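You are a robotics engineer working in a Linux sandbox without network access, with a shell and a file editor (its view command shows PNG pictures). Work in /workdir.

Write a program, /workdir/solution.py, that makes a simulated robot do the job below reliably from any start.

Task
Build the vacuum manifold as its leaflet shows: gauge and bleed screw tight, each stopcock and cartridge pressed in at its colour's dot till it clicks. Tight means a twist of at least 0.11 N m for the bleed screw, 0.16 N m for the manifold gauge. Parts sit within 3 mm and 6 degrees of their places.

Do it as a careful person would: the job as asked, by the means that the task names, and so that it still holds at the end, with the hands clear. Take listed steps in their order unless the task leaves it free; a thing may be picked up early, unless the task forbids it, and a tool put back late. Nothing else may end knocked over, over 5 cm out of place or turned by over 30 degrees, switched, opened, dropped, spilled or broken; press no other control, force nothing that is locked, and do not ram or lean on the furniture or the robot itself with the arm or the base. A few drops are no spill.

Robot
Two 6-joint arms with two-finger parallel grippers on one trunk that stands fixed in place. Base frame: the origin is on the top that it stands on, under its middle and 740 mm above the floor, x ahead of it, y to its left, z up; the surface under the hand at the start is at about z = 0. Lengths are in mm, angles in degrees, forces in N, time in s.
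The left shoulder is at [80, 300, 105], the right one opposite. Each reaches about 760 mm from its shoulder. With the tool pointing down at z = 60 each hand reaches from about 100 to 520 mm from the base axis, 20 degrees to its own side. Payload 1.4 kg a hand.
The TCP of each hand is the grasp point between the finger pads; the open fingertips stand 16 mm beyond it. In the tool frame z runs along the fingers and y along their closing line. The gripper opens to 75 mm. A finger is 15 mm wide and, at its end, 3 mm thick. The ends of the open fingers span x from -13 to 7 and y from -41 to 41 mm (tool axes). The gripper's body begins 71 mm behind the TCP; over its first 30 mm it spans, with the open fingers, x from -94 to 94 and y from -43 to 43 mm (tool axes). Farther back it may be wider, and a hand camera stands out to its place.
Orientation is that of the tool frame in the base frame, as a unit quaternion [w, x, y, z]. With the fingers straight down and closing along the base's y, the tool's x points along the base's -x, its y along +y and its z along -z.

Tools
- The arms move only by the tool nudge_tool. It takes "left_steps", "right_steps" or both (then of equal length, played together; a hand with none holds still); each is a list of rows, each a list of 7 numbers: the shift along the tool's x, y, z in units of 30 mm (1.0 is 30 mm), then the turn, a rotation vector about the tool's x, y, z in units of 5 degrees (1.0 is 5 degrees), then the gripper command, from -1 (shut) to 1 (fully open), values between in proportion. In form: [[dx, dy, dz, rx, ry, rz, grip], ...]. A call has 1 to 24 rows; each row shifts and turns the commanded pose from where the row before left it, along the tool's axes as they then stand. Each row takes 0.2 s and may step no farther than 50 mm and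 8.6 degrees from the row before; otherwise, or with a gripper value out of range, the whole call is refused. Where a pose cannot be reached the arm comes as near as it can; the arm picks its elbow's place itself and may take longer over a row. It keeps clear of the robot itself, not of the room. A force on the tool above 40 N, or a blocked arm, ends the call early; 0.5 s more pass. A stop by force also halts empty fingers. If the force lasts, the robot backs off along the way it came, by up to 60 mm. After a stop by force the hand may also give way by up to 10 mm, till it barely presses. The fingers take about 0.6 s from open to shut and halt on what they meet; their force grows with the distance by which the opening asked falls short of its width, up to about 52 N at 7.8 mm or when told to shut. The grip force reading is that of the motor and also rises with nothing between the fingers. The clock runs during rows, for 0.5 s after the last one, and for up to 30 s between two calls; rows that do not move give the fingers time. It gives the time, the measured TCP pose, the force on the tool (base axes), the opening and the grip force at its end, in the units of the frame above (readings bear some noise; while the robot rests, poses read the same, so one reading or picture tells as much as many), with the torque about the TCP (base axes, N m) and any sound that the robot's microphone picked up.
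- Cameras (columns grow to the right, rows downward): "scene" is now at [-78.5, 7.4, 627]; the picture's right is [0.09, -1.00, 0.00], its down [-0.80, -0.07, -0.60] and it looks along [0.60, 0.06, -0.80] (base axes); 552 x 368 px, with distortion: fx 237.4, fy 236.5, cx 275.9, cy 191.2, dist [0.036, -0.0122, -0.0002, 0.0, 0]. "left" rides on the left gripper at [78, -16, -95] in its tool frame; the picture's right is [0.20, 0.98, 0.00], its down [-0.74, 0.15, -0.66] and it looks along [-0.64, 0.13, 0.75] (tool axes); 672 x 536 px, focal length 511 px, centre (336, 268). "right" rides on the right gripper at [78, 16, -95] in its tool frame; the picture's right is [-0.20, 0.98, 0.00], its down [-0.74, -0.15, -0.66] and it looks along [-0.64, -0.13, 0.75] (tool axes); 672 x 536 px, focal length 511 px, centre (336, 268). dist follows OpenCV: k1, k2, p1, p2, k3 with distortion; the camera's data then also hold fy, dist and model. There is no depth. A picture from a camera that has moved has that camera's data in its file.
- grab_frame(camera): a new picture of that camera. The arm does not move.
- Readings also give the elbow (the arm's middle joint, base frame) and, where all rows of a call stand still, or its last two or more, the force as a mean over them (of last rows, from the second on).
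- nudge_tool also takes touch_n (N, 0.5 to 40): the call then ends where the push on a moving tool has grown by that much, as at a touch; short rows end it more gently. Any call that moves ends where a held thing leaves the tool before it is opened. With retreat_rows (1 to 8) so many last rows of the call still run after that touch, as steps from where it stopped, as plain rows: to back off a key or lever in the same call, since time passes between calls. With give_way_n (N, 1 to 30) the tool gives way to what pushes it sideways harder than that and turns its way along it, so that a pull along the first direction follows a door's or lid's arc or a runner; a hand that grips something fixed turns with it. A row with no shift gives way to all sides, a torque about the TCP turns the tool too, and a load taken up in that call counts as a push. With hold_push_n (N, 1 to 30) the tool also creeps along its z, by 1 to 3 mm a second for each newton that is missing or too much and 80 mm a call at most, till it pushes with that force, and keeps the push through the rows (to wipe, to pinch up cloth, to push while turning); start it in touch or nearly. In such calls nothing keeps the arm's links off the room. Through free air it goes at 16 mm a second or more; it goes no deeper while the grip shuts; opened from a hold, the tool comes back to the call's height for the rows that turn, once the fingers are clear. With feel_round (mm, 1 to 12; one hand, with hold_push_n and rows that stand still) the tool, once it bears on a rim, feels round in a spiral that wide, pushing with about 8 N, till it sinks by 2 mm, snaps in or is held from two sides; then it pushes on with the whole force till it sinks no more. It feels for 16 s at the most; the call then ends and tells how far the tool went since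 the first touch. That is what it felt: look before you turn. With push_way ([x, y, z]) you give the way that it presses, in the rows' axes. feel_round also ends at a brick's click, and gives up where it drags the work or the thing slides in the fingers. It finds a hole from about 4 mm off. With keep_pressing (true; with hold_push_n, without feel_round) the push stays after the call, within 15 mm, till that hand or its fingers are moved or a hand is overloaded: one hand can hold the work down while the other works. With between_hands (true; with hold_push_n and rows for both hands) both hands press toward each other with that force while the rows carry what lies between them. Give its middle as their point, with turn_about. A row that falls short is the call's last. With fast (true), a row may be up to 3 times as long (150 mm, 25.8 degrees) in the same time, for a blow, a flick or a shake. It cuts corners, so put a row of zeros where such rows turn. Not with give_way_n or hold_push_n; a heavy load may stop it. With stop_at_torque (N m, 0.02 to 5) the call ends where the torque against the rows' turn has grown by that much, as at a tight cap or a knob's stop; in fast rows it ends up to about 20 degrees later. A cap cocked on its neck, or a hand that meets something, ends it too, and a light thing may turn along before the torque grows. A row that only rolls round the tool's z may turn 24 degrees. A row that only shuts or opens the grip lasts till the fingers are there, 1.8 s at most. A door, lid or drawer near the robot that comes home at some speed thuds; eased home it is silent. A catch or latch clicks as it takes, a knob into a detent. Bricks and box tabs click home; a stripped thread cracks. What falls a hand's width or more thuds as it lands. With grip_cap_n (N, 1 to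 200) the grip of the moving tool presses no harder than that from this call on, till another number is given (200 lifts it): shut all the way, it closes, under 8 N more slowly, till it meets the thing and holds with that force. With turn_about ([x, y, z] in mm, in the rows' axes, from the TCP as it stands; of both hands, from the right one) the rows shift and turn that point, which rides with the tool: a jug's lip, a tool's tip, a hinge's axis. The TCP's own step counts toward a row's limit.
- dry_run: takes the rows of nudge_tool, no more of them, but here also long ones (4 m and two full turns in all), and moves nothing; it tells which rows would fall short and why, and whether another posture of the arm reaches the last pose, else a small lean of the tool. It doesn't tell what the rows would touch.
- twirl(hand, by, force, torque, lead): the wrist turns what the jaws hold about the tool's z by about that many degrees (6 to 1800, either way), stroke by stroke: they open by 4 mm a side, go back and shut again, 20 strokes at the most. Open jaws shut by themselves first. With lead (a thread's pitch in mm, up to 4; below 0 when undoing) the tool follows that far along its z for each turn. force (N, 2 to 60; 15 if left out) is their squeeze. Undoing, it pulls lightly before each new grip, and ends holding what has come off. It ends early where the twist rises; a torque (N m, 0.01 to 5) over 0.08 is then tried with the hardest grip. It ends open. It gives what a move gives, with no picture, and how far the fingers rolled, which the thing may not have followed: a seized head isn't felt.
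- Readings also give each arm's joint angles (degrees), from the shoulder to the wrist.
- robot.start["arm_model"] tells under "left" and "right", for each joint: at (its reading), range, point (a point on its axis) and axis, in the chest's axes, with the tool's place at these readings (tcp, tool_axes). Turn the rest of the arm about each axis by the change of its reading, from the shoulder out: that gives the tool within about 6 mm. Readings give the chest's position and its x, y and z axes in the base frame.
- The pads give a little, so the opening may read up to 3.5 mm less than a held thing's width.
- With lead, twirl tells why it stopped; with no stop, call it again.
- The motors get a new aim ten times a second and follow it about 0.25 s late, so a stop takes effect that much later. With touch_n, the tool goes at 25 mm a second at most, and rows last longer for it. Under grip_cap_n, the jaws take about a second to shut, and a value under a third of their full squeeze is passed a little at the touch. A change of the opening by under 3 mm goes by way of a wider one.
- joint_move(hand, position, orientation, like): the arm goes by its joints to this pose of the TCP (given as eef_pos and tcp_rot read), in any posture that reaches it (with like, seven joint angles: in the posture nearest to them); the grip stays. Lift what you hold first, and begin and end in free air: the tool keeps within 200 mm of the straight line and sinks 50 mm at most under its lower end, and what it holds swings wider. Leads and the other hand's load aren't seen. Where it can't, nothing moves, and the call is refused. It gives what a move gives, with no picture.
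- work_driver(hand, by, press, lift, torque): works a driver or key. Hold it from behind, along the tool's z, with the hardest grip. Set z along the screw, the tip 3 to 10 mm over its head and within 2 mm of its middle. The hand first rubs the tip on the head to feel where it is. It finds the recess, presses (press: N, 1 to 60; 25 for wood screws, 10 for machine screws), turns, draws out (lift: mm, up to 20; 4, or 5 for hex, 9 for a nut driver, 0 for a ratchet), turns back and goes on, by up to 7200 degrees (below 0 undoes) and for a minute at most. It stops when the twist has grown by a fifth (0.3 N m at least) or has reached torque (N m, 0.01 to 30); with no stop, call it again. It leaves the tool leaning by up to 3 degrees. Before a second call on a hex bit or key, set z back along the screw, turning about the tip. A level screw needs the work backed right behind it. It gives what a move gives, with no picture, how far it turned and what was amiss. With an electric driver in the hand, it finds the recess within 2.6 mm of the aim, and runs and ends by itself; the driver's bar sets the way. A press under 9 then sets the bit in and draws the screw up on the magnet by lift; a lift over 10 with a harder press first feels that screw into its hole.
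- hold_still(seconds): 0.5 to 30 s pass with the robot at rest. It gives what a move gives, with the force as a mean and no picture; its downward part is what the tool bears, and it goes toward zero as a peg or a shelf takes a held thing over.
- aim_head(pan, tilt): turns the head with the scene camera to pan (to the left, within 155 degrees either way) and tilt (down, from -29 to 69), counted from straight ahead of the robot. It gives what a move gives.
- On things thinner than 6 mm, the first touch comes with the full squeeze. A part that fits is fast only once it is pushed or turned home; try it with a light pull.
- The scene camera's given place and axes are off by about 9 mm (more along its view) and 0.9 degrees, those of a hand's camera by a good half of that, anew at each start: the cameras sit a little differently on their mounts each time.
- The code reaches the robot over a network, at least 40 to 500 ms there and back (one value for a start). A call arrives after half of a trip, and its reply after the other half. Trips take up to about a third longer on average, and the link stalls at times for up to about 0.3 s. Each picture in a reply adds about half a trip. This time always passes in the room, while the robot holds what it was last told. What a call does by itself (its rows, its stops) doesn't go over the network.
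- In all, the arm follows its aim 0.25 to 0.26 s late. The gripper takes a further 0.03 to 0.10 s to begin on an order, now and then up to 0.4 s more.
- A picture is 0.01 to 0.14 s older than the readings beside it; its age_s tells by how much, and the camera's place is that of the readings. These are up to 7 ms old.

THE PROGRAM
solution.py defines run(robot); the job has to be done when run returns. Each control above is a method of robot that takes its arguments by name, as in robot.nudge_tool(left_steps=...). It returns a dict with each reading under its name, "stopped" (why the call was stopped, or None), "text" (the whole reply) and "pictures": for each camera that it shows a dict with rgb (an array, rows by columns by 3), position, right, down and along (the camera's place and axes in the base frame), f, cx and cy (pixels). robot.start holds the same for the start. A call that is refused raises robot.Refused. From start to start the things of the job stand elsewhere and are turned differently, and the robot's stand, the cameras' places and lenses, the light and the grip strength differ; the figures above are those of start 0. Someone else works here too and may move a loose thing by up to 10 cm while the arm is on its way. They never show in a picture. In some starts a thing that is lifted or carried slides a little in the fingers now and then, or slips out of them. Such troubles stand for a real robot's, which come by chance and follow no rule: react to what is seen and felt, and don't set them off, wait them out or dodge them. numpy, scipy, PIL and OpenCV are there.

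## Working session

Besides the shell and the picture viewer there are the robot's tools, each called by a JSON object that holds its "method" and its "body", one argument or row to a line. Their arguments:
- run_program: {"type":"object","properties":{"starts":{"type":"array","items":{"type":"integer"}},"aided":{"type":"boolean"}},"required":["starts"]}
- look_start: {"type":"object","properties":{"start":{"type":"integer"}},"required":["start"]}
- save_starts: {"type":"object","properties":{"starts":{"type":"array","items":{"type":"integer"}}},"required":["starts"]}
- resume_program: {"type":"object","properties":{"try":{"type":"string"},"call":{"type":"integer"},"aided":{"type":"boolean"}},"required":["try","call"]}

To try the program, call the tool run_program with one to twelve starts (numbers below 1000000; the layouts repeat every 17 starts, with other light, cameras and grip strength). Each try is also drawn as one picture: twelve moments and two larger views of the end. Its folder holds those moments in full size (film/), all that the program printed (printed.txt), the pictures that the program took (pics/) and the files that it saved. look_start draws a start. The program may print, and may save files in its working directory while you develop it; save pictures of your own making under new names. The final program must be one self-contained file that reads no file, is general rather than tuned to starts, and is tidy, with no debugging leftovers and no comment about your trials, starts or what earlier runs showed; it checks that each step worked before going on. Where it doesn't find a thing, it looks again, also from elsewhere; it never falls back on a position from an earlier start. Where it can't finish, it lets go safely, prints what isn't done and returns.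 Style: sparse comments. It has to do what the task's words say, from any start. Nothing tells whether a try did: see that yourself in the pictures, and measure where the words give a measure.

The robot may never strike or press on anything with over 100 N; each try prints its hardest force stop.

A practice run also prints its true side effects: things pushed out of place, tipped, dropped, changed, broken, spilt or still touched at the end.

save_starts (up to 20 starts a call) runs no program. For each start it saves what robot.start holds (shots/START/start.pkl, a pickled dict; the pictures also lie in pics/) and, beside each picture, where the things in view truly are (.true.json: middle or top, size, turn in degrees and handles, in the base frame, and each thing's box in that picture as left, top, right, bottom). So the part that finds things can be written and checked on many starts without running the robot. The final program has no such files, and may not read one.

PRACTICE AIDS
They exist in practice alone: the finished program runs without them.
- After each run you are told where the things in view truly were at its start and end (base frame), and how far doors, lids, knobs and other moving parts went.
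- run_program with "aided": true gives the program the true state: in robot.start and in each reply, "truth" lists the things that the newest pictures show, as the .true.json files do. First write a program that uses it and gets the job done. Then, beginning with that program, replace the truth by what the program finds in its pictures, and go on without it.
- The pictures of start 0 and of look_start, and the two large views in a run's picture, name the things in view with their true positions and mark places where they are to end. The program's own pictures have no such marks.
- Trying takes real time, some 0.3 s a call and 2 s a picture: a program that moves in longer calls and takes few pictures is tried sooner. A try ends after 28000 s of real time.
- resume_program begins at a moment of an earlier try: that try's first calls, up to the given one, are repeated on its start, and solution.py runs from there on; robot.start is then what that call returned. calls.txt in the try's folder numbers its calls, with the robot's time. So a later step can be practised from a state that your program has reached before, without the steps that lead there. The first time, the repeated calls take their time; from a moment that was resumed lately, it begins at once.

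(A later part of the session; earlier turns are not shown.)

```bash
cd /workdir; cat src/g_hand.py src/h_find.py
```

```text
# ---------------------------------------------------------------- an arm

LAG = np.array([.25, .65, .52, .42, .38, .32])
STIFFNESS = np.array([80., 80, 80, 10, 10, 10]) * DEG
OPEN = 75.


class Arm:
    """Moves one arm and tells where its tool truly is.

    The errors are, six each: joint offsets, backlash, sag under weight, the stand, the tool, and a
    rest that fades as the arm moves.
    """
    REST = np.array([.45, .45, .45, .1, .1, .1])
    parent = None

    def __init__(self, robot, world, side):
        self.robot, self.world, self.side = robot, world, side
        self.sign = s = 1 if side == 'left' else -1
        self.chain = Chain(robot.start, side)
        self.errors = np.array([[0, .35, .1, 0, 0, 0], [-.165, -.05, -.01, -.04, -.08, -.05], [0, .04, .03, .45, .55, 0],
                                [2, 0, -3, -.1, -1.05, 0], [.7, .43 * s - .12, -.9, -.16 * s, 0, 0], [0] * 6])
        root = np.diag(np.r_[.5, .5, .5, 2.8, 1.6, 2, [.05] * 6, .01, .02, .02, .15, .15, .05,
                             2, 2, 2, .2, .35, .01, .6, .6, .6, .3, .3, .3, self.REST])
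        root[18, 3] = 4.1 * root[3, 3]
        world.join(self, root @ root.T)
        world.arms.append(self)
        self.camera = Body(world, 'camera', self, MOUNTS[side], [4.5, 4, 5, .5, .5, .5])
        self.q = np.array(robot.start[side + '_joint angles'])[JOINTS]
        self.sense = np.zeros(6)
        self.take_in(robot.start)
        self.aim, self.way = self.q.copy(), np.zeros(6)
        self.opening, self.held, self.weight, self.latest = OPEN, None, 0., None
        self.steep = False

    @property
    def shape(self):
        return gripper_shape(self.side, round(self.width))

    @property
    def pose(self):
        return self.model(self.q)

    def limbs(self):
        joints, _, tool = self.chain.skeleton(self.q + self.errors[0])
        for a, b in ((joints[1], joints[2]), (joints[2], joints[3]), (joints[3], tool @ (-170 * Z))):
            across = unit(np.cross(b - a, [.01, 1, .01]))
            yield limb_shape(round(norm(b - a), -1)), Pose(a, np.array([across, np.cross(unit(b - a), across), unit(b - a)]).T)

    def stand(self):
        hub = Pose(self.chain.points[0])
        return hub.moved(self.errors[3]) @ hub.inv()

    def offset(self, q):
        return self.errors[0] + self.errors[1] * self.sense + self.errors[2] * self.chain.weight_torques(q)

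    def model(self, q):
        return (self.stand() @ self.chain.forward(q + self.offset(q)) @ Pose().moved(self.errors[4])).moved(self.errors[5])

    def sensitivity(self):
        pose, J = self.chain.jacobian(self.q + self.errors[0])
        H = np.zeros((6, len(self.world.cov)))
        H[:, self.slot] = np.hstack([J, J * self.sense, J * self.chain.weight_torques(self.q),
                                     shift_twist(pose.p - self.chain.points[0]), turn_twist(pose.R), np.eye(6)])
        return H

    def correct(self, d):
        self.errors = self.errors + d.reshape(6, 6)

    def loosen(self, size):
        rest = slice(self.slot.stop - 6, self.slot.stop)
        self.world.cov[rest, rest] += np.diag((.8 * size * self.REST) ** 2)

    def take_in(self, reply):
        w, *xyz = reply[self.side + '_tcp_rot']
        read = Pose(reply[self.side + '_eef_pos'], Rotation.from_quat([*xyz, w]).as_matrix())
        q = np.array(reply[self.side + '_joint angles'])[JOINTS]
        pose, J = self.chain.jacobian(q)
        trust = np.array([.2, .2, .2, .1, .1, .1])
        self.moved_to(q + np.linalg.solve(np.eye(6) + J.T @ (trust[:, None] * J), J.T @ (trust * read.minus(pose))))
        self.width = reply[self.side + '_gripper_width']
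        self.reply = reply

    def moved_to(self, q):
        step = q - self.q
        self.sense = np.clip(self.sense + step / .3, -1, 1)
        self.q = q
        keep = np.exp(-norm(step) / 12)
        rest, cov = slice(self.slot.stop - 6, self.slot.stop), self.world.cov
        self.errors[5] *= keep
        cov[rest] *= keep
        cov[:, rest] *= keep
        cov[rest, rest] += np.diag((1 - keep * keep) * self.REST ** 2)

    def picture(self):
        data = self.robot.grab_frame(camera=self.side)['pictures'][self.side]
        return Picture(data, self.camera)

    def bearing(self, point):
        way = point - self.chain.points[0]
        return np.arctan2(way[1], way[0]) / DEG

    def solve(self, goal, seed=None, margin=1.5):
        """Joint angles that bring the true tool to the goal, or None."""
        if seed is None:
            heading = self.bearing(goal @ (-200 * Z))
            wrist = Rotation.from_matrix(rot(-Z * heading) @ goal.R @ hand_axes(0)).as_euler('YXZ', degrees=True)
            seed = np.r_[heading, 0, 0, wrist] * self.chain.axes[range(6), [2, 1, 1, 1, 0, 2]].round() + [0, 25, 75, 80, 90, 0]
        q, left = self.chain.inverse(self.stand().inv() @ goal, seed, margin - 2, self.offset(seed))
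        if left < 15:
            q, left = self.chain.inverse(goal, np.clip(q, *self.chain.range.T), margin, self.offset(q), self.model)
        return q if left < .3 else None

    def slack(self, q):
        return np.abs(self.chain.range - q[:, None]).min()

    def reach(self, goal, seed):
        q = self.solve(goal, seed, 1.)
        if q is None:
            raise Trouble(f'the {self.side} arm cannot reach {goal.p.round()}')
        return q

    def strain(self, q, force, point=None):
        """How far the joints must be aimed beyond q to press with a force (N) at a point."""
        pose, J = self.chain.jacobian(q + self.errors[0])
        lever = np.zeros(3) if point is None else point - self.model(q).p
        return (J[:3].T @ force / DEG + J[3:].T @ np.cross(lever, force)) / 1000 / STIFFNESS

    def carrying(self, q):
        return self.strain(q, Z * self.weight) if self.weight else np.zeros(6)

    def send(self, rows, pressing=False, **options):
        """Plays rows of shift (mm), turn (degrees) and opening; false if a stop that was to be expected ended them."""
        rows = [[float(v) for v in (*shift / 30, *turn / 5, 2 * opening / OPEN - 1)] for shift, turn, opening in rows]
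        for i in range(0, len(rows), 24):
            self.take_in(self.robot.nudge_tool(**{self.side + '_steps': rows[i:i + 24]}, **options))
            for sound in re.findall('snap|pop', ' '.join(re.findall('^heard.*', self.reply['text'], re.M))):
                self.world.clicked = sound == 'snap'
            stopped, short = self.reply['stopped'], 'out of reach' in self.reply['text']
            if stopped or short:
                self.aim, self.way = self.q.copy(), np.zeros(6)
            if self.held and (self.width < self.opening + 1 or 'left the tool' in str(stopped)):
                part, self.held, self.weight = self.held, None, 0.
                part.lose()
                raise Trouble(f'the {part.name} slipped out of the {self.side} hand')
            if short:
                raise Blocked(f'the {self.side} arm fell short')
            if stopped and (options or pressing):
                return False
            if stopped:
                raise Trouble(f'the {self.side} arm was stopped: {stopped}')
        return True

    def command(self, aims, **options):
        """Sends the motors through these joint aims."""
        rows, pose = [], self.chain.forward(self.aim)
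        for q in np.clip(aims, *(self.chain.range + [.2, -.2]).T):
            step = pose.inv() @ self.chain.forward(q)
            count = int(max(norm(step.p) / 45, norm(rotvec(step.R)) / 8.4)) + 1
            for part in [self.chain.forward(self.aim + (q - self.aim) * (i + 1) / count) for i in range(count)]:
                step, pose = pose.inv() @ part, part
                rows.append((step.p, rotvec(step.R), self.opening))
            self.aim = q
        return self.send(rows, **options)

    def follow(self, path, **options):
        """Goes through the joint angles of the path, aiming ahead by what friction and backlash hold back."""
        lag = self.way * np.clip(self.way * (self.aim - self.q - self.carrying(self.q)), .3 * LAG, 2.2 * LAG)
        aims, last = [], self.q
        for q in path:
            turned = (q - last) * self.way < -.08 + 9 * (self.way == 0)
            self.way = np.where(turned, np.sign(q - last), self.way)
            lag = np.where(turned, self.way * LAG, lag)
            last = np.where((q - last) * self.way > 0, q, last)
            aims.append(q + lag - self.errors[1] * (self.way - self.sense) + self.carrying(q))
        return self.command(aims + aims[-1:], **options)

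    def press(self, goal, forces, point):
        """Presses with these forces, one after the other, while the tool stays at about the goal."""
        q = self.reach(goal, self.q)
        self.command([q + self.carrying(q) + self.strain(q, np.array(force), point) for force in forces], pressing=True)
        self.way = np.zeros(6)

    def twist(self, torque):
        """Bears on what the fingers hold with this torque (N m) for a moment; gives the angle that it yielded."""
        was, strain = self.pose, self.chain.jacobian(self.q)[1][3:].T @ torque / STIFFNESS
        self.command([self.q + strain * share for share in (.4, .7, 1, 1)])
        self.way = np.zeros(6)
        return self.pose.minus(was)[3:] @ unit(torque)

    def paced(self, corners, speed):
        """Joint angles for each row along the corners, eased at both ends; speed is in mm a row."""
        corners = np.array(corners)
        poses = [self.chain.forward(q) for q in corners]
        legs = [max(norm(a.minus(b) * [1, 1, 1, 0, 0, 0]), 4.5 * norm(a.minus(b)[3:]), 5 * np.abs(qa - qb).max(), 1e-6)
                for a, b, qa, qb in zip(poses, poses[1:], corners, corners[1:])]
        count = int(sum(legs) / speed) + (3 if sum(legs) > speed else 1)
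        weights = np.minimum(np.minimum(np.arange(count) + 1, count - np.arange(count)), 3)
        along = np.cumsum(weights) / weights.sum() * sum(legs)
        return list(np.array([np.interp(along, np.r_[0, np.cumsum(legs)], column) for column in corners.T]).T)

    def angles(self, poses):
        return list(itertools.accumulate(poses, lambda q, pose: self.reach(pose, q), initial=self.q))[1:]

    def trace(self, poses, speed):
        self.follow(self.paced([self.q] + self.angles(poses), speed))

    def line(self, goal, speed=12.):
        start = self.pose
        way = goal.minus(start)
        count = int(max(norm(way[:3]) / 15, norm(way[3:]) / 5)) + 1
        self.trace([start.moved(way * (i + 1) / count) for i in range(count)], speed)

    def settle(self, goal, within, tries=3):
        """Works the pads to their place against the friction."""
        for _ in range(tries):
            if norm((goal @ PAD - self.pose @ PAD) * [1, 1, .7]) > within:
                self.trace([goal], 2)

    def grip(self, opening):
        self.opening = float(np.clip(opening, 0, OPEN))
        self.command([self.aim] * 3)

    def rise(self, height):
        """Goes straight up by this much, or as far as it can."""
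        for goal in (raised(self.pose, height * share) for share in (1, .7, .4)):
            if self.solve(goal, self.q, 1.) is not None:
                return self.line(goal, 10)

    def gaps(self, path, without=(), width=None):
        """Clearance of the hand and its load at each of these joint angles."""
        skin = gripper_shape(self.side, round(width or self.width)).skin
        load = self.held.family() if self.held else []
        if load:
            skin = np.vstack([skin, self.held.local @ self.held.shape.skin])
        path = np.array(path)
        gaps = self.world.clearance((self.model(path) @ skin).reshape(-1, 3), [self, *load, *without])
        return np.min([gaps.reshape(len(path), -1).min(1), self.own_gaps(path, skin), self.arm_gaps(path)], axis=0)

    def bulk(self, path):
        """Points along the arm and on the hand at each of these joint angles, and their radii."""
        joints, _, tool = self.chain.skeleton(path)
        ends = [joints[0] * [1, 1, 0], *joints[1:], tool @ (-120 * Z[None])]
        spine = np.stack([a + (b.reshape(-1, 3) - a) * share for a, b, count in zip(ends, ends[1:], (3, 6, 8, 3, 2, 2))
                          for share in (np.arange(count) + 1) / count], 1)
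        hand = tool @ self.shape.skin[self.shape.skin[:, 2] < -60][::2]
        return np.concatenate([spine, hand], 1), np.repeat([35., 0], [spine.shape[1], hand.shape[1]])

    def arm_gaps(self, path, q=None):
        """Clearance from the other arm as it stands or at the angles q, beyond what the robot keeps by itself."""
        other, = set(self.world.arms) - {self}
        (mine, a), (theirs, b) = self.bulk(path), other.bulk((other.q if q is None else q)[None])
        room = a[:, None] + b + 30 * (a[:, None] + b > 0)
        return (cdist(mine.reshape(-1, 3), theirs[0]).reshape(len(path), *room.shape) - room).min((1, 2))

    def own_gaps(self, path, skin):
        """Clearance of points of the tool from the arm's own foot and upper arm, and of the arm from the wall."""
        (foot, shoulder, elbow, *wrist), _, tool = self.chain.skeleton(np.array(path))
        gaps = [joint[:, 1] - 48 - self.world.wall for joint in (elbow, *wrist[:2])]
        for a, b in ((foot * [1, 1, 0], shoulder), (shoulder, elbow)):
            pts, way = tool @ skin[::2] - a[:, None], (b - a)[:, None]
            pts -= np.clip((pts * way).sum(2) / (way * way).sum(2), 0, 1)[..., None] * way
            gaps.append(np.sqrt((pts * pts).sum(2).min(1)) - 58)
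        return np.min(gaps, axis=0)

    def route(self, goal, margin):
        """Corners of a clear way to the goal in joint space."""
        ends = np.array([self.q, goal])
        end_gaps = np.minimum(self.gaps(ends), margin) - 2.5
        end_points = self.model(ends).p
        rng, limits = self.world.rng, (self.chain.range + [2, -2]).T
        lift = np.array([0, -.6, .5, .1, 0, 0])
        ways = [[]] + [[q + lift * a for q, a in zip(ends, pair)] for pair in itertools.product((0, 5, 10, 16, 24), repeat=2)]
        ways.sort(key=lambda way: sum(norm(v - q) for v, q in zip(way, ends)))
        for size in np.linspace(4, 22, 120):
            ways.append([q + lift * size * rng.uniform(0, 1.5) + rng.normal(size=6) * size * .4 for q in ends])
        best = -np.inf, None
        for i, way in enumerate(ways):
            corners = [self.q, *(np.clip(q, *limits) for q in way), goal]
            path = np.array(self.paced(corners, 14))
            away = np.linalg.norm(self.model(path).p[:, None] - end_points, axis=2)
            need = np.minimum((end_gaps + .2 * np.maximum(away - 15, 0)).min(1), margin)
            if (self.gaps(path[2::5]) - need[2::5]).min() > best[0] if len(path) > 5 else True:
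                best = max(best, ((self.gaps(path) - need).min(), corners), key=lambda pair: pair[0])
            if best[0] >= -.03 * i:
                break
        note('route', i, best[0]) if i > 26 else 0
        if best[0] < -.6 * margin:
            raise Blocked(f'no clear way for the {self.side} arm')
        return best[1]

    def travel(self, goal, margin=22., speed=30.):
        """Goes round everything to a pose or to joint angles."""
        q = self.reach(goal, None) if isinstance(goal, Pose) else goal
        self.follow(self.paced(self.route(q, margin), speed))
        self.restate()

    def restate(self):
        """Gives the motors their aim outright, so that the errors of relative rows do not add up."""
        pose = self.chain.forward(self.aim)
        x, y, z, w = Rotation.from_matrix(pose.R).as_quat().tolist()
        try:
            self.take_in(self.robot.joint_move(hand=self.side, position=pose.p.tolist(), orientation=[w, x, y, z],
                                            like=np.insert(self.aim, 2, 0).tolist()))
        except self.robot.Refused:
            pass


class Head:
    """The scene camera."""

    def __init__(self, robot, world):
        self.robot, self.mount = robot, Body(world, 'head')
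        self.camera = Body(world, 'camera', self.mount, Pose(), [5, 5, 8, .6, .6, .6])

    def picture(self):
        data = self.robot.grab_frame(camera='scene')['pictures']['scene']
        self.mount.local = stated_pose(data)
        return Picture(data, self.camera, 9.)


# ---------------------------------------------------------------- a part that has got away

class Finder:
    """Makes out a part, lying in any way, in pictures whose other things are known."""

    def __init__(self, world, part):
        self.world, self.shape, self.sort = world, part.shape, sort_of(part)
        self.middle = Z * self.shape.skin[:, 2].max() * .62
        self.tones = TONES.get(self.sort) or [np.multiply(COLOURS.get(part.kind.split()[0], WHITE), .8)]

    def strays(self, pic):
        """What lies behind the patches of the part's colours that no known thing accounts for, largest first."""
        uv = np.stack(np.meshgrid(*(np.arange(2., n, 4) for n in pic.size)), -1)
        rays = pic.rays(uv.reshape(-1, 2))
        reach, due = render(pic.others, pic.pose.p, rays)
        due, seen = due.reshape(*uv.shape[:2], 3), lookup(pic.blurred(1.2), uv)
        seen = seen - np.median(seen[(due == TABLE).all(2)].mean(1) - contrast(shade(TABLE)).mean())

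        def unlike(colour):
            d = seen - contrast(shade(colour))
            return np.linalg.norm(d - .4 * d.mean(2, keepdims=True), axis=2)
        known = np.min([np.where(cv2.dilate((due == c).all(2).astype(np.uint8), np.ones((5, 5))), unlike(c), 9)
                        for c in np.unique(due.reshape(-1, 3), axis=0)], axis=0)
        own = np.min([unlike(c) for c in self.tones], axis=0)
        x, y, z = (pic.pose.p + rays * reach[:, None]).T.reshape(3, *own.shape)
        odd = (own < known - .08) & (own < .55) & (reach.reshape(own.shape) > 150) & (x < 620) & (y < self.world.wall + 845)
        _, labels = cv2.connectedComponents(cv2.morphologyEx(odd.astype(np.uint8), cv2.MORPH_OPEN, np.ones((2, 2))))
        sizes = np.bincount(labels.ravel(), (known - own).ravel() * (reach / 250) ** 2)[1:]
        for label in 1 + np.argsort(-sizes)[:min((sizes > 4).sum(), 5)]:
            ray = unit(rays[labels.ravel() == label].mean(0))
            yield pic.pose.p + ray * (np.median(z[labels == label]) - pic.pose.p[2]) / ray[2]

    def tumbled(self, pic, spot):
        """Fits of a small part that lies in front of the spot."""
        ray, poses = unit(spot - pic.pose.p), []
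        for tilt in (0, 14, 28, 42, 54, 66, 78, 90, 104, 120, 140, 160, 180):
            count = max(1, round(26 * np.sin(tilt * DEG)))
            for i, spin in itertools.product(range(count), range(0, 360, 72 if self.sort == 'stopcock' else 360)):
                R = rot([0, 0, 360 * i / count]) @ rot([0, tilt, 0]) @ rot([0, 0, spin])
                poses.append(Pose(spot - ray * ((self.shape.skin - self.middle) @ R[2]).min() / ray[2] - R @ self.middle, R))
        steps = np.arange(-18, 19, 2.4)
        return self.recognise(pic, poses, [[*pic.pose.R @ [u, v, 0], 0, 0, 0] for u in steps for v in steps])

    def resting(self, pic, near):
        """Fits of a long part that rests, on whatever is there, about below a pose."""
        heights = relief(self.world.scene(self.world.arms))
        foot, poses = outline(0, 0, *FITS[self.sort][:2], 0, 3)[0], []
        tilts = np.array([rot([roll, pitch, 0]) for roll in range(-24, 25, 4) for pitch in range(-24, 25)])
        for dx, dy, turn in itertools.product(range(-100, 101, 20), range(-100, 101, 20), range(-50, 51, 10)):
            at = flat(near.p[0] + dx, near.p[1] + dy, 0, near.yaw + turn)
            lifts = (heights(at @ foot) - tilts[:, 2] @ foot.T).max(1)
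            poses.append(at @ Pose(Z * lifts.min(), tilts[lifts.argmin()]))
        steps = np.arange(-8, 9, 4)
        motions = [[dx, dy, 0, 0, 0, turn] for dx in steps for dy in steps for turn in (-4, -2, 0, 2, 4)]
        return self.recognise(pic.thin_lines() if self.sort == 'chamber' else pic, poses, motions)

    def spread(self, pic, pose):
        ray, A = unit(pose.p - pic.pose.p), shift_twist(-pose.R @ self.middle)
        turns = (6, 3, 3) if self.sort in FITS else (7, 7, 20 if self.sort == 'stopcock' else .1)
        return A @ block_diag(9 * np.eye(3) + 120 * np.outer(ray, ray), pose.R @ np.diag(turns) ** 2 @ pose.R.T) @ A.T

    def recognise(self, pic, poses, motions):
        """The best of many poses, each tried with some small motions, as (share, pose) pairs."""
        found, motions = [], np.array(motions, float)
        for pose in poses:
            edges = Edges(pic, [(self.shape, pose)], [], 56)
            if edges.n >= 20:
                shifts = (pic.flow(edges.pts, pose.p) @ motions.T).transpose(0, 2, 1)
                scores = edges.score(pic, shifts, 4.5 if pic.grain == 1 else 1.5)
                found.append((scores.max(), pose.moved(motions[scores.argmax()])))
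        found.sort(key=lambda pair: -pair[0])
        return self.ranked([pic], [pose for _, pose in found[:14]])

    def ranked(self, pics, poses):
        return sorted((self.fit(pics, pose) for pose in poses), key=lambda pair: pair[1].tilt / 5000 - pair[0])

    def fit(self, pics, pose):
        """Fits one pose to all the pictures; gives the share of the edges that they show, and the pose."""
        cov, shares = self.spread(pics[0], pose), []
        for pic in pics * min(len(pics), 2):
            fit = best_fit(pic, [(self.shape, pose)], pic.others, cov, self.world.rng)
            if fit.count:
                pose, cov = fit.pose, np.linalg.inv(np.linalg.inv(cov) + fit.info) + np.diag([.4, .4, .4, .2, .2, .2]) ** 2
            shares.append(fit.share * min(fit.count / 36, 1))
        return np.mean(shares[-len(pics):]), pose

    def is_mouth(self, pic, pose):
        """Whether the top of a vial is its open end: the bottom is of one even shade."""
        disc = pose @ np.vstack([outline(0, 0, 2 * r, 2 * r, r, 1)[0] + Z * 55 for r in (2, 3.5, 5, 6)])
        low, high = np.percentile(lookup(pic.blurred(.6), pic.project(disc)[None])[0], (10, 90), axis=0)
        note('mouth', unit(pic.pose.p - pose @ (Z * 55)) @ pose.R[:, 2] * 100, '%.3f' % norm(high - low))
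        return norm(high - low) > .17
```

```bash
cd /workdir; cat src/c_shapes.py src/d_parts.py
```

```text
# ---------------------------------------------------------------- shapes

def outline(x, y, lx, ly, r, step):
    """Points and outward normals round a rounded rectangle or a circle."""
    pts, out = [], []
    for k in range(4):
        n, t = rot([0, 0, 90 * k]).T[:2]
        a, b = (lx / 2, ly / 2) if k % 2 == 0 else (ly / 2, lx / 2)
        count = int(round(2 * (b - r) / step))
        for s in (np.arange(count) + .5) / max(count, 1):
            pts.append(n * a + t * (b - r) * (2 * s - 1))
            out.append(n)
        count = max(int(round(1.57 * r / step)), 4 if a == b == r else 2) if r else 0
        for s in (np.arange(count) + .5) / max(count, 1) * np.pi / 2:
            out.append(n * np.cos(s) + t * np.sin(s))
            pts.append(n * (a - r) + t * (b - r) + out[-1] * r)
    return np.array(pts) + [x, y, 0], np.array(out)


class Solid:
    """A convex body between planes, cut to a radius round the z axis if one is given.

    Without a colour it hides nothing; a pane (given by its normal) hides only at a glancing angle.
    """

    def __init__(self, normals, offsets, colour, radius=None, pane=None):
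        self.normals, self.offsets = np.array(normals, float), np.array(offsets, float)
        self.colour, self.radius, self.pane = colour, radius, pane

    def distance(self, pts):
        d = pts @ self.normals.T - self.offsets
        if self.radius:
            d = np.column_stack([d, np.hypot(pts[:, 0], pts[:, 1]) - self.radius])
        return np.minimum(d.max(1), 0) + np.linalg.norm(np.maximum(d, 0), axis=1)

    def hit(self, origin, rays):
        slope = rays @ self.normals.T
        slope[np.abs(slope) < 1e-9] = 1e-9
        t = (self.offsets - self.normals @ origin) / slope
        enter = np.where(slope < 0, t, -np.inf).max(1)
        leave = np.where(slope > 0, t, np.inf).min(1)
        if self.pane is not None:
            leave[(np.abs(rays @ self.pane) > .33) | (leave - enter < 12)] = -np.inf
        if self.radius:
            a = np.maximum((rays[:, :2] ** 2).sum(1), 1e-12)
            b = rays[:, :2] @ origin[:2]
            square = b * b - a * (origin[:2] @ origin[:2] - self.radius ** 2)
            root = np.sqrt(np.maximum(square, 0))
            enter = np.maximum(enter, (-b - root) / a)
            leave = np.where(square > 0, np.minimum(leave, (-b + root) / a), -np.inf)
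        return np.where((enter < leave) & (enter > 0), enter, np.inf)


class Shape:
    """The edges of a thing with the colours on their two sides, its solids and points on its skin.

    An edge point has the normals a and b of the faces that meet there. A rim shows as an outline or
    a crease, a mark is painted on the face a, and a limb is the moving outline of a round side.
    The thing counts as seen where a picture shows the share need of its edges.
    """
    RIM, MARK, LIMB, WIRE = range(4)

    def __init__(self, need=.6):
        self.need = need
        self.edges = {}
        self.solids = []
        self.skin = np.zeros((0, 3))

    def add(self, kind, pts, a, b, inner, outer=None, weight=1., owner=-1, radius=0., crease=0., thick=40.):
        n = len(pts)
        new = dict(kind=kind, weight=weight, owner=owner, radius=radius, crease=crease, thick=thick)
        new = {k: np.full(n, v) for k, v in new.items()}
        for k, v in dict(p=pts, a=a, b=b, inner=inner, outer=(-1, -1, -1) if outer is None else outer).items():
            new[k] = np.broadcast_to(np.asarray(v, float), (n, 3))
        for k, v in new.items():
            self.edges[k] = np.concatenate([self.edges[k], v]) if k in self.edges else v

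    def solid(self, solid, skin=()):
        self.solids.append(solid)
        self.skin = np.vstack([self.skin, *skin])
        return len(self.solids) - 1

    def gap(self, pts):
        return np.min([solid.distance(pts) for solid in self.solids], axis=0)

    def box(self, x, y, lx, ly, z0, z1, colour, step=12., pane=None):
        offsets = [x + lx / 2, y + ly / 2, z1, lx / 2 - x, ly / 2 - y, -z0]
        ring = outline(x, y, lx, ly, 1, step)[0]
        solid = Solid(np.vstack([np.eye(3), -np.eye(3)]), offsets, colour, pane=pane)
        return self.solid(solid, [ring + Z * z0, ring + Z * z1])

    def hull(self, corners, colour):
        hull = ConvexHull(corners)
        planes = np.unique(hull.equations.round(4), axis=0)
        pairs = {tuple(sorted(pair)) for s in hull.simplices for pair in (s[:2], s[1:], s[::2])}
        skin = [np.linspace(corners[i], corners[j], 2 + int(norm(corners[i] - corners[j]) / 14)) for i, j in pairs]
        return self.solid(Solid(planes[:, :3], -planes[:, 3], colour), [np.unique(np.vstack(skin).round(2), axis=0)])

    def slab(self, lx, ly, r, z0, z1, colour, top=1., foot=.5, crease=.5, step=4.):
        own = self.box(0, 0, lx, ly, z0, z1, colour)
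        pts, out = outline(0, 0, lx, ly, r, step)
        self.add(self.RIM, pts + Z * z1, Z, out, colour, weight=top, owner=own, crease=crease)
        self.add(self.RIM, pts + Z * z0, -Z, out, colour, weight=foot, owner=own)

    def block(self, centre, size, colour, step=2.):
        half = np.diag(size) / 2
        own = self.box(*centre[:2], *size[:2], centre[2] - size[2] / 2, centre[2] + size[2] / 2, colour, 3)
        for k, i, j in itertools.product(range(3), (1, -1), (1, -1)):
            a, b, count = i * half[k - 1], j * half[k - 2], int(size[k] / step)
            pts = centre + a + b + np.outer(np.linspace(-1, 1, count + 2)[1:-1], half[k])
            self.add(self.RIM, pts, unit(a), unit(b), colour, owner=own, thick=min(size))

    def drum(self, r, z0, z1, colour, top=1., foot=1., limb=1., step=2., thick=None):
        ring = outline(0, 0, 2 * r, 2 * r, r, 10)[0][::2]
        own = self.solid(Solid([Z, -Z], [z1, -z0], colour, r), [ring + Z * z0, ring + Z * z1])
        common = dict(owner=own, thick=thick or 2 * r)
        pts, out = outline(0, 0, 2 * r, 2 * r, r, step)
        self.add(self.RIM, pts + Z * z1, Z, out, colour, weight=top, **common)
        self.add(self.RIM, pts + Z * z0, -Z, out, colour, weight=foot, **common)
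        count = max(1, int((z1 - z0) / step))
        axis = Z * (z0 + (z1 - z0) * (np.arange(count)[:, None] + .5) / count)
        for side in (1, -1):
            self.add(self.LIMB, axis, Z * side, Z, colour, weight=limb, radius=r, **common)

    def boss(self, r, end, z, wall, colour, wall_colour):
        """A drum along y that stands out of a round wall as far as its end."""
        way, out = Y * np.sign(end), outline(0, 0, 2 * r, 2 * r, r, 1.5)[1][:, [0, 2, 1]]
        rim, joint = (out * r + Z * z + way * y for y in (abs(end), np.sqrt(wall ** 2 - (out[:, :1] * r) ** 2)))
        own = self.solid(Solid([way, -way, *out], [abs(end), -r, *(r + z * out[:, 2])], colour), [rim[::3]])
        self.add(self.RIM, rim, way, out, colour, owner=own)
        self.add(self.MARK, joint, unit(joint * [1, 1, 0]), out, np.multiply(colour, .7), wall_colour)
        for side in (1, -1):
            axis = Z * z + way * np.arange(abs(end) - 1, r, -1.5)[:, None]
            self.add(self.LIMB, axis, Y * side, Z, colour, owner=own, radius=r)

    def mark(self, x, y, lx, ly, r, z, inner, outer, weight=1., step=2.5, owner=-1):
        pts, out = outline(x, y, lx, ly, r, step)
        self.add(self.MARK, pts + Z * z, Z, out, inner, outer, weight, owner, thick=min(lx, ly))

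    def disc(self, x, y, r, z, inner, outer, weight=1., owner=-1):
        self.mark(x, y, 2 * r, 2 * r, r, z, inner, outer, weight, owner=owner)

    def band(self, r, z, below, above, weight=1.):
        pts, out = outline(0, 0, 2 * r, 2 * r, r, 2.)
        self.add(self.MARK, pts + Z * z, out, Z, below, above, weight)

    def wire(self, start, end, outward, inner, outer, count, weight=1.):
        along = unit(end - start)
        b = unit(outward - along * (along @ outward))
        pts = start + (end - start) * np.linspace(.12, .88, count)[:, None]
        self.add(self.WIRE, pts, np.cross(along, b), b, inner, outer, weight)


# ---------------------------------------------------------------- the parts (origins at the middle of the underside)

TABLE, WALL, WHITE, GREY, BLACK = (95, 120, 150), (195, 188, 176), (232, 230, 224), (75, 76, 78), (38, 38, 40)
ORANGE, BEIGE, AMBER, BRASS, STEEL = (240, 115, 30), (205, 188, 150), (135, 55, 30), (140, 95, 25), (125, 132, 142)
IVORY, DIAL, CORD, PANE = (215, 208, 200), (200, 195, 190), (72, 76, 78), (115, 135, 148)
SHINY = (AMBER, STEEL, IVORY, DIAL)
COLOURS = {'red': (200, 35, 30), 'yellow': (235, 180, 30), 'green': (35, 130, 50), 'blue': (30, 55, 175)}
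TONES = {'vial': [AMBER], 'screw': [BLACK, BRASS], 'gauge': [DIAL, STEEL, BRASS]}
PORTS = {colour: 36. * i - 99 for i, colour in enumerate(COLOURS)}
SCREW_PORT, GAUGE_PORT, POCKET = 49., 98., -45.
WELLS = (-54., -18., 18., 54.)


def base_shape():
    s = Shape()
    s.slab(268, 88, 8, 0, 11, GREY, foot=.3, crease=.3)
    for colour, x in PORTS.items():
        s.disc(x, -36.5, 5.2, 11, COLOURS[colour], GREY)
    s.mark(78.1, -36.5, 80.4, 10, 0, 11, WHITE, GREY, step=4)
    s.box(0, 0, 241, 49, 11, 17, GREY)
    s.mark(POCKET, 0, 137.7, 33.6, 0, 18, BLACK, GREY, .3, 6)
    return s


def insert_shape():
    s = Shape()
    s.slab(136, 32, 4, 0, 18, ORANGE, step=3)
    for x in WELLS:
        s.disc(x, 0, 9.45, 16.6, (120, 40, 15), ORANGE, .5, owner=0)
    return s


def chamber_shape():
    s = Shape(.52)
    for side in (1, -1):
        s.box(0, 27 * side, 250, 4, 0, 74, (120, 120, 120), pane=Y)
        s.box(123 * side, 0, 4, 58, 0, 74, (120, 120, 120), pane=X)
        pts, out = outline(0, 0, 244.8, 52.8, 0, 5)
        for z in (1.85, 71.8):
            s.add(s.LIMB, pts + Z * z, side * np.cross(Z, out), Z, CORD, PANE, radius=1.7, thick=3.4)
    return s


def lid_shape():
    s = Shape()
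    s.slab(250, 58, 4, 7, 17, WHITE, foot=.3)
    s.box(0, 0, 241, 49, 0, 7, WHITE)
    for colour, x in PORTS.items():
        s.disc(x, -20.8, 5, 17, COLOURS[colour], WHITE)
    return s


def tray_shape(lx, ly, height):
    s = Shape()
    s.slab(lx, ly, 5, 0, height, BEIGE, foot=0)
    return s


def vial_shape():
    s = Shape(.72)
    s.drum(8.35, 0, 55, AMBER)
    return s


def screw_shape():
    s = Shape()
    s.drum(2.75, 1.2, 9, BRASS, top=0, foot=0, step=1)
    s.drum(11, 13.7, 23.7, BLACK)
    return s


def gauge_shape():
    s = Shape()
    s.drum(4.75, 1.5, 9, BRASS, top=0, foot=0, step=1)
    s.drum(7.5, 9, 18, BRASS, top=0, foot=0, limb=0)
    s.drum(20.9, 19.5, 40.2, STEEL, top=0, foot=.4, limb=1)
    s.disc(0, 0, 19, 41.3, DIAL, STEEL, .6)
    return s


def stopcock_shape(colour):
    s = Shape(.58)
    s.drum(2.7, 1.5, 21, IVORY, top=0, foot=0, limb=.4)
    s.drum(6.5, 21, 46.6, np.multiply(colour, .8), step=1.5)
    s.disc(0, 0, 3.45, 45.6, np.multiply(colour, .3), colour, .3, owner=1)
    s.boss(3.95, -10.8, 29.6, 6.5, WHITE, np.multiply(colour, .8))
    s.boss(3.6, 7.8, 29.6, 6.5, WHITE, np.multiply(colour, .8))
    s.block(np.array([0, -13.5, 29.6]), (2.8, 5.6, 14), IVORY)
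    return s


def cartridge_shape(colour):
    s = Shape(.5)
    s.drum(2.8, .5, 9, IVORY, top=0, foot=0, limb=.5, step=1.5)
    s.drum(7.6, 10.5, 31, IVORY, top=0, foot=.5, limb=.7)
    s.drum(7.6, 31, 68.9, colour, top=0, foot=0, step=3)
    s.band(7.6, 31, WHITE, colour)
    s.drum(10.35, 68.9, 71, colour, foot=0, limb=0)
    s.disc(0, 0, 6.6, 71, np.multiply(colour, .3), colour, .5)
    return s


def room_shapes(wall):
    """Where the hands have no business: the leaflet, the next workplace, the wall and the head's pole."""
    shapes = [Shape() for _ in range(4)]
    shapes[0].box(790, 0, 400, 2000, 0, 400, None, 200)
    shapes[1].box(400, wall + 1035, 800, 400, 0, 70, None, 200)
    shapes[2].box(0, wall - 200, 2000, 400, 0, 900, None, 200)
    shapes[3].drum(45, 0, 600, BLACK)
    return shapes


SHAPES = {'base': base_shape(), 'insert': insert_shape(), 'chamber': chamber_shape(), 'lid': lid_shape(),
          'left tray': tray_shape(92, 152, 22), 'right tray': tray_shape(88, 172, 28),
          'vial': vial_shape(), 'screw': screw_shape(), 'gauge': gauge_shape()}
SHAPES.update({f'{name} stopcock': stopcock_shape(colour) for name, colour in COLOURS.items()})
SHAPES.update({f'{name} cartridge': cartridge_shape(colour) for name, colour in COLOURS.items()})

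STOCK = {
    'left tray': [('vial', (x, y, 4)) for y in (8, 56) for x in (26, -26)]
    + [('screw', (-26, -56, 13)), ('gauge', (26, -56, 13))],
    'right tray': [(f'{c} stopcock', (-24, 44 * i - 66, 7)) for i, c in enumerate(('yellow', 'blue', 'red', 'green'))]
    + [(f'{c} cartridge', (24, 44 * i - 66, 4)) for i, c in enumerate(('green', 'red', 'blue', 'yellow'))]}

PAD = np.array([-3., 0, 8])
MOUNTS = {side: Pose([77.8, -15.9 * s, -95], Rotation.from_matrix(
    np.array([[.2028 * s, .9792, 0], [-.7381, .1528 * s, -.6572], [-.6435, .1333 * s, .7537]]).T).as_matrix())
    for side, s in (('left', 1), ('right', -1))}


@lru_cache(None)
def gripper_shape(side, width):
    s = Shape()
    root, far, tip = (-61.9, 3.2, -45), (-9.35, -.07, 14.5), (2.97, .68, 17.63)
    back, kink, shoulder = (4.17, 3.18, 16.88), (4.48, 7.95, -10.95), (4.87, 20.63, -42)
    waist = [(4.5, 8, -11), (-31, 6, -11), (-31, 1, -11), (4.5, 0, -11)]
    for f in (1, -1):
        def at(p):
            return (np.array(p, float) + Y * width / 2) * [1, f, 1]
        for a, b, count, outward in ((far, root, 25, (-1, -f, 0)), (far, tip, 8, (0, -f, .3)), (tip, back, 3, Z),
                                     (back, kink, 14, f * Y), (kink, shoulder, 18, f * Y)):
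            s.wire(at(a), at(b), np.array(outward, float), (45, 45, 47), (130, 140, 155), count)
        s.hull(at(waist + [(4, 0, 17), (-9.5, 0, 15), (4, 3, 17), (-9.5, 3, 15)]), BLACK)
        s.hull(at(waist + [(x, y, z) for x in (5, -64) for y in (3, 23) for z in (-47, -70)]), BLACK)
    s.box(-44, 0, 100, 130, -150, -66, BLACK, 25)
    s.box(78, MOUNTS[side].p[1], 30, 30, -112, -80, None, 25)
    s.box(45, 0, 70, 40, -135, -105, None, 25)
    return s


@lru_cache(None)
def limb_shape(length):
    s = Shape()
    s.drum(34, -25, length + 25, (150, 150, 150))
    return s
```

```bash
cd /workdir; cat src/f_world.py; cat dev/build.py; ls dev; cat dev/xe.py; cat dev/lib.py
```

```text
# ---------------------------------------------------------------- what is known of the room

class Trouble(Exception):
    pass


class Blocked(Trouble):
    pass


class Body:
    """A thing with an uncertain pose in the frame of its parent."""

    def __init__(self, world, kind, parent=None, local=None, spread=np.zeros(6)):
        self.world, self.kind, self.parent, self.local = world, kind, parent, local or Pose()
        self.name = kind
        world.join(self, np.diag(np.square(spread)))

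    @property
    def shape(self):
        return SHAPES[self.kind]

    @property
    def pose(self):
        return self.parent.pose @ self.local if self.parent else self.local

    def sensitivity(self):
        """How the pose in the room depends on the errors of all estimates."""
        if not self.parent:
            return np.eye(len(self.world.cov))[self.slot]
        R = self.parent.pose.R
        H = shift_twist(R @ self.local.p) @ self.parent.sensitivity()
        H[:, self.slot] = turn_twist(R)
        return H

    def correct(self, d):
        self.local = self.local.moved(d)

    def put(self, parent, local, spread):
        """Forgets the old pose; the spread is given in the parent's axes."""
        self.parent, self.local = parent, local
        cov = self.world.cov
        cov[self.slot] = cov[:, self.slot] = 0
        self.loosen(spread)

    def loosen(self, spread, height=0.):
        """Allows for a further motion about the point at this height on the thing's axis."""
        A = shift_twist(-height * self.local.R[:, 2])
        self.world.cov[self.slot, self.slot] += A @ np.diag(np.square(spread)) @ A.T

    def spin(self, angle):
        """Allows for a turn about the thing's own axis."""
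        axis = np.r_[0, 0, 0, self.local.R[:, 2] * angle]
        self.world.cov[self.slot, self.slot] += np.outer(axis, axis)

    def pass_to(self, parent):
        """Stays where it is, but goes with another parent from now on."""
        world, at = self.world, parent.pose if parent else Pose()
        F = np.eye(len(world.cov))
        F[self.slot] = turn_twist(at.R.T) @ world.relative(self, parent)
        world.cov = F @ world.cov @ F.T
        self.parent, self.local = parent, at.inv() @ self.pose

    def lose(self):
        """No longer counts on the thing's being where it was."""
        self.pass_to(None)
        self.world.things.remove(self)

    def pinch(self, height, round_):
        """Takes in that the thing lies square between the pads of its parent, held at this height."""
        axis, across = self.local.R[:, 2], self.local.R[:, 1]
        H, miss = np.zeros((6, 6)), np.zeros(6)
        H[0], miss[0] = shift_twist(height * axis)[1] / .2, -(self.local @ (Z * height))[1] / .2
        for row, v in enumerate([axis] if round_ else [axis, np.cross(across, axis)], 1):
            H[row, 3:], miss[row] = np.cross(v, Y) / .4, -v[1] / DEG / .4
        self.world.update(np.eye(len(self.world.cov))[self.slot], H.T @ H, H.T @ miss)

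    def slide(self, distance):
        """Allows for a slide between the pads or on the table."""
        if self.parent:
            self.loosen(distance * np.array([1, .2, 1, .25, 1, .25]), (self.local.inv() @ PAD)[2])
        else:
            self.loosen([distance, distance, 0, 0, 0, distance / 2])

    @property
    def root(self):
        """The thing that this one moves with: it stands on the table or is held."""
        return self.parent.root if isinstance(self.parent, Body) else self

    def family(self):
        return [self] + [b for child in self.world.things if child.parent is self for b in child.family()]


class World:
    """One Kalman filter over the things, the cameras and the errors of the arms."""

    def __init__(self):
        self.cov = np.zeros((0, 0))
        self.members, self.things, self.arms = [], [], []
        self.rng, self.clicked = np.random.default_rng(0), False
        self.put_wall(-400)

    def put_wall(self, y):
        self.wall, self.room = y, [(shape, Pose()) for shape in room_shapes(y)]

    def join(self, member, cov):
        member.slot = slice(len(self.cov), len(self.cov) + len(cov))
        self.cov = block_diag(self.cov, cov) if len(self.cov) else cov
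        self.members.append(member)

    def add(self, kind, parent, local, spread):
        self.things.append(Body(self, kind, parent, local, spread))
        return self.things[-1]

    def relative(self, body, other):
        H = body.sensitivity()
        return H - shift_twist(body.pose.p - other.pose.p) @ other.sensitivity() if other else H

    def doubt(self, body, other):
        H = self.relative(body, other)
        return H @ self.cov @ H.T

    def update(self, H, info, pull):
        cross = self.cov @ H.T
        gain = cross @ np.linalg.inv(np.eye(6) + info @ H @ cross)
        self.cov = self.cov - gain @ info @ cross.T
        self.cov = (self.cov + self.cov.T) / 2
        change = gain @ pull
        for member in self.members:
            member.correct(change[member.slot])

    def scene(self, without=()):
        pairs = [(b.shape, b.pose) for b in self.things + self.arms if b not in without]
        return pairs + [pair for arm in self.arms if arm not in without for pair in arm.limbs()]

    def in_sight(self, point, eyes, without):
        """Which of the eyes have a free view of the point."""
        rays, free = unit(eyes - point), np.ones(len(eyes), bool)
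        for shape, pose in self.scene(without):
            for solid in shape.solids:
                if solid.colour is not None:
                    free &= solid.hit(pose.inv() @ point, rays @ pose.R) == np.inf
        return free

    def fit(self, pic, group):
        """Fits the things of the group, as one with the first, to the picture."""
        pic.pose = pic.camera.pose
        floor = np.array([.2, .2, .2, .045, .045, .045]) * pic.grain
        cov = self.doubt(group[0], pic.camera) + np.diag(floor ** 2)
        return best_fit(pic, [(b.shape, b.pose) for b in group], self.scene(group), cov, self.rng)

    def accept(self, pic, body, fit):
        floor = np.diag([.15, .15, .15, .05, .05, .05]) ** 2 * pic.grain ** 2
        soften = np.linalg.inv(np.eye(6) + fit.info @ floor)
        self.update(self.relative(body, pic.camera), soften @ fit.info, soften @ fit.pull)

    def see(self, pic, group, slides=(0,)):
        """Corrects the estimates if the picture shows the group where it is expected, or slid a little."""
        body, cov = group[0], self.cov.copy()
        for slide in slides:
            if slide:
                body.root.slide(slide)
                pic.camera.parent.loosen(slide)
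            fit = self.fit(pic, group)
            need = body.shape.need + (.004 * slide if slide else -.12 * (body.parent in self.arms))
            fit.good = fit.share > need and fit.count >= 14 + 2 * slide and fit.surprise < 32
            if fit.good:
                self.accept(pic, body, fit)
                return True
        self.cov = cov
        return False

    def seek(self, pic, body, middle, half, need):
        """Looks for a thing anywhere in a box on the table; true if it was found."""
        group = body.family()
        members, others = [(b.shape, body.pose.inv() @ b.pose) for b in group], self.scene(group)
        pic.pose = pic.camera.pose
        step, yaws = 9., body.pose.yaw + np.arange(-75, 76, 30)
        if body.kind == 'chamber':
            pic, step = pic.thin_lines(), 4.5
        places = hunt(pic, members, others, relief(self.scene(group + self.arms)), middle, half, yaws, step)
        fits = [best_fit(pic, [(shape, at @ pose) for shape, pose in members], others, root @ root.T, self.rng)
                for at in places[:8] for root in [turn_twist(at.R) * [14, 6, 4, .6, .6, 4]]]
        best = max(fits, key=lambda fit: fit.share * min(fit.count, 60), default=None)
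        if best is None or best.share < need or best.count < 40:
            return False
        body.put(None, best.origin, [60, 60, .05, .05, .05, 20])
        self.accept(pic, body, best)
        return True

    def clearance(self, pts, without=(), room=True):
        """Distance of each point from the nearest thing, as far as 50 mm."""
        gap = np.minimum(pts[:, 2], 50)
        low, high = pts.min(0) - 50, pts.max(0) + 50
        for shape, pose in [(b.shape, b.pose) for b in self.things + self.arms if b not in without] + room * self.room:
            skin = pose @ shape.skin
            if (skin.min(0) < high).all() and (skin.max(0) > low).all():
                near = np.flatnonzero(pts[:, 2] < skin[:, 2].max() + 50)
                for k in range(2):
                    near = near[(pts[near, k] > skin[:, k].min() - 50) & (pts[near, k] < skin[:, k].max() + 50)]
                gap[near] = np.minimum(gap[near], shape.gap(pose.inv() @ pts[near]))
        return gap
import sys,glob,os
o=dict(RESUME=None,FROM=None,UNTIL=None,SAVE=1,X=None)
o.update(a.split('=') for a in sys.argv[1:])
s=''.join(open(f).read() for f in sorted(glob.glob('/workdir/src/*.py')))
if o['RESUME']:
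    r,c=o['RESUME'].split(':'); o['RESUME']=glob.glob(f'/workdir/runs/{r}/ck_{c}.pkl')[0]
    for l in open(os.path.dirname(o['RESUME'])+'/notes.txt'):
        if l.startswith('== '+c.replace('_',' ')): print(l)
s+='\n\n'+''.join(f'{k}={(int(v) if str(v).isdigit() else v)!r}\n' for k,v in o.items() if k!='X')+open('/workdir/dev/harness.py').read()
if o['X']: s+='\n'+open('/workdir/dev/'+o['X']).read()
open('/workdir/solution.py','w').write(s); compile(s,'s','exec')
G.json
aims.py
an1.py
ba.py
base0.py
build.py
cams.pkl
cmp.py
d.py
data.py
dry.py
dry2.py
e1.py
e2.py
e3.py
e4.py
e5.py
e6.py
e7.py
e8.py
e9.py
ed.py
f1.py
final.py
g1.py
gshapes.py
harness.py
head.txt
kin0.py
l1.py
l2.py
l3.py
l4.py
l5.py
l6.py
l7.py
l8.py
l9.py
lib.py
m1.py
m2.py
m3.py
m4.py
m5.py
mont.py
mounts.pkl
n1.py
n2.py
n3.py
n4.py
n5.py
n6.py
n7.py
n8.py
p1.py
p2.py
p3.py
p4.py
s1.py
s10.py
s2.py
s3.py
s4.py
s5.py
s6.py
s7.py
s8.py
s9.py
seq.py
sh.py
show4.py
smoke.py
t1.py
t2.py
t3.py
t4.py
t5.py
t6.py
t7.py
t8.py
tr.py
u1.py
u2.py
u3.py
u4.py
u5.py
u6.py
u7.py
u8.py
u9.py
w1.py
w2.py
x0.py
x1.py
x2.py
xa.py
xb.py
xd.py
xe.py
z.py
_travel=Arm.travel; DUE={}
def travel_(s,goal,*a,**k):
    if s.held and s.held.name in DUE:
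        u=DUE.pop(s.held.name); q=s.reach(goal,None); path=s.paced(s.route(q,22),30); n=min(len(path),max(1,int(len(path)*u)))
        s.follow(path[:n]); at=s.held.pose.p
        s.take_in(s.robot.nudge_tool(**{s.side+'_steps':[[0,0,0,0,0,0,min(1,2*(s.width+8)/75-1)]]*3}))
        print('INDUCED',s.held.name,at.round(),'%d/%d'%(n,len(path)))
        s.command([s.aim]*4)
    return _travel(s,goal,*a,**k)
Arm.travel=travel_
T={'vial':'amber vial','screw':'bleed screw','gauge':'manifold gauge','insert':'vial insert','lid':'manifold lid','chamber':'manifold chamber'}
_find=Job.find
def find_(s,step):
    r=_find(s,step); p=s.named[step.part]; c=p.pose@(Z*p.shape.skin[:,2].max()/2)
    ts=[t for t in s.robot.grab_frame(camera='scene').get('truth') or [] if t['name']==T.get(sort_of(p),p.name)]
    t=min(ts,key=lambda t:norm(t['centre']-c),default=None)
    print('FOUND' if r else 'NOTFOUND',c.round(),'%.0f'%p.pose.tilt,'true',t and (t['centre'],t['tilt'])); return r
Job.find=find_
def run(robot):
    rob=DBG['rob']=Rob(robot)
    rng=np.random.default_rng(int(abs(robot.start['left_eef_pos'][0])*1000+abs(robot.start['right_eef_pos'][2])*10))
    c=rng.choice(list(COLOURS)); names=PLAN(c)
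    for n,p in names:
        if rng.random()<p: DUE[n]=rng.uniform(.05,1.15)
    if not TIGHTEN: Job.tighten=lambda *a:0
    job=Job(rob); job.survey()
    for step in LEAFLET:
        if step.part not in dict(names): continue
        checkpoint(job,step.part)
        try: job.do(step)
        except Exception as e:
            note(traceback.format_exc()[-900:]); print('FAILED',repr(e))
            with contextlib.suppress(Exception): job.let_go()
            job.recover()
            if step.part in FITS or 'stopcock' in step.part: break
    job.recover(); flush(); pickle.dump((rob.log,AIMS,FITLOG),open('log.pkl','wb'))
TIGHTEN=0
PLAN=lambda c:[('insert',.15),('vial 1',.3),('chamber',.4),('lid',.4),('screw',.5),('gauge',.4),(c+' stopcock',.85),(c+' cartridge',.5)]
import glob,pickle,sys,time,json
sys.path.insert(0,'/workdir/dev')
from mont import mont
for _f in sorted(glob.glob('/workdir/src/*.py')): exec(compile(open(_f).read(),_f,'exec'))
np.set_printoptions(precision=2,suppress=True,linewidth=200)
def loadw(run,n):
    r=glob.glob(f'/workdir/runs/{run}*')[0]
    class U(pickle.Unpickler):
        def persistent_load(s,i): return None
        def find_class(s,m,k): return globals()[k] if k in globals() and not m.startswith(('numpy','builtins')) else super().find_class(m,k)
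    w,d=U(open(f'{r}/w{int(n):04d}.pkl','rb')).load()
    pic=Picture.__new__(Picture); pic.__dict__.update(d); pic.rgb=cv2.imdecode(d['rgb'],1).astype(np.float32)
    return w,pic
def named(w,n): return [b for b in w.things if b.name==n][0]
def side_view(pic,pose,half=22,z0=-6,z1=50,k=9):
    """rectify onto the plane through the axis facing the camera"""
    e=unit((pose.inv()@pic.pose.p)*[1,1,0]); t=np.cross(Z,e)
    xs,zs=np.meshgrid(np.arange(-half,half,1/k),np.arange(z1,z0,-1/k))
    a=lookup(pic.rgb,pic.project(pose@(xs[...,None]*t+zs[...,None]*Z)))
    a=(255*(a/255)**.7).astype(np.uint8)[:,:,::-1].copy()
    for z in range(-5,z1,5):
        y=int((z1-z)*k); cv2.line(a,(0,y),(14,y),(0,255,0),1); cv2.putText(a,str(z),(16,y+4),0,.4,(0,255,255))
    for x in range(-20,21,5): cv2.line(a,(int((x+half)*k),a.shape[0]-10),(int((x+half)*k),a.shape[0]),(0,255,0),1)
    return a
def note(*a): print('   ',*a)
def loadck(run,name):
    r=glob.glob(f'/workdir/runs/{run}*')[0]
    class U(pickle.Unpickler):
        def persistent_load(s,i): return None
        def find_class(s,m,k): return globals()[k] if k in globals() and not m.startswith(('numpy','builtins')) else super().find_class(m,k)
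    return U(open(f'{r}/ck_{name}.pkl','rb')).load()[0]
```

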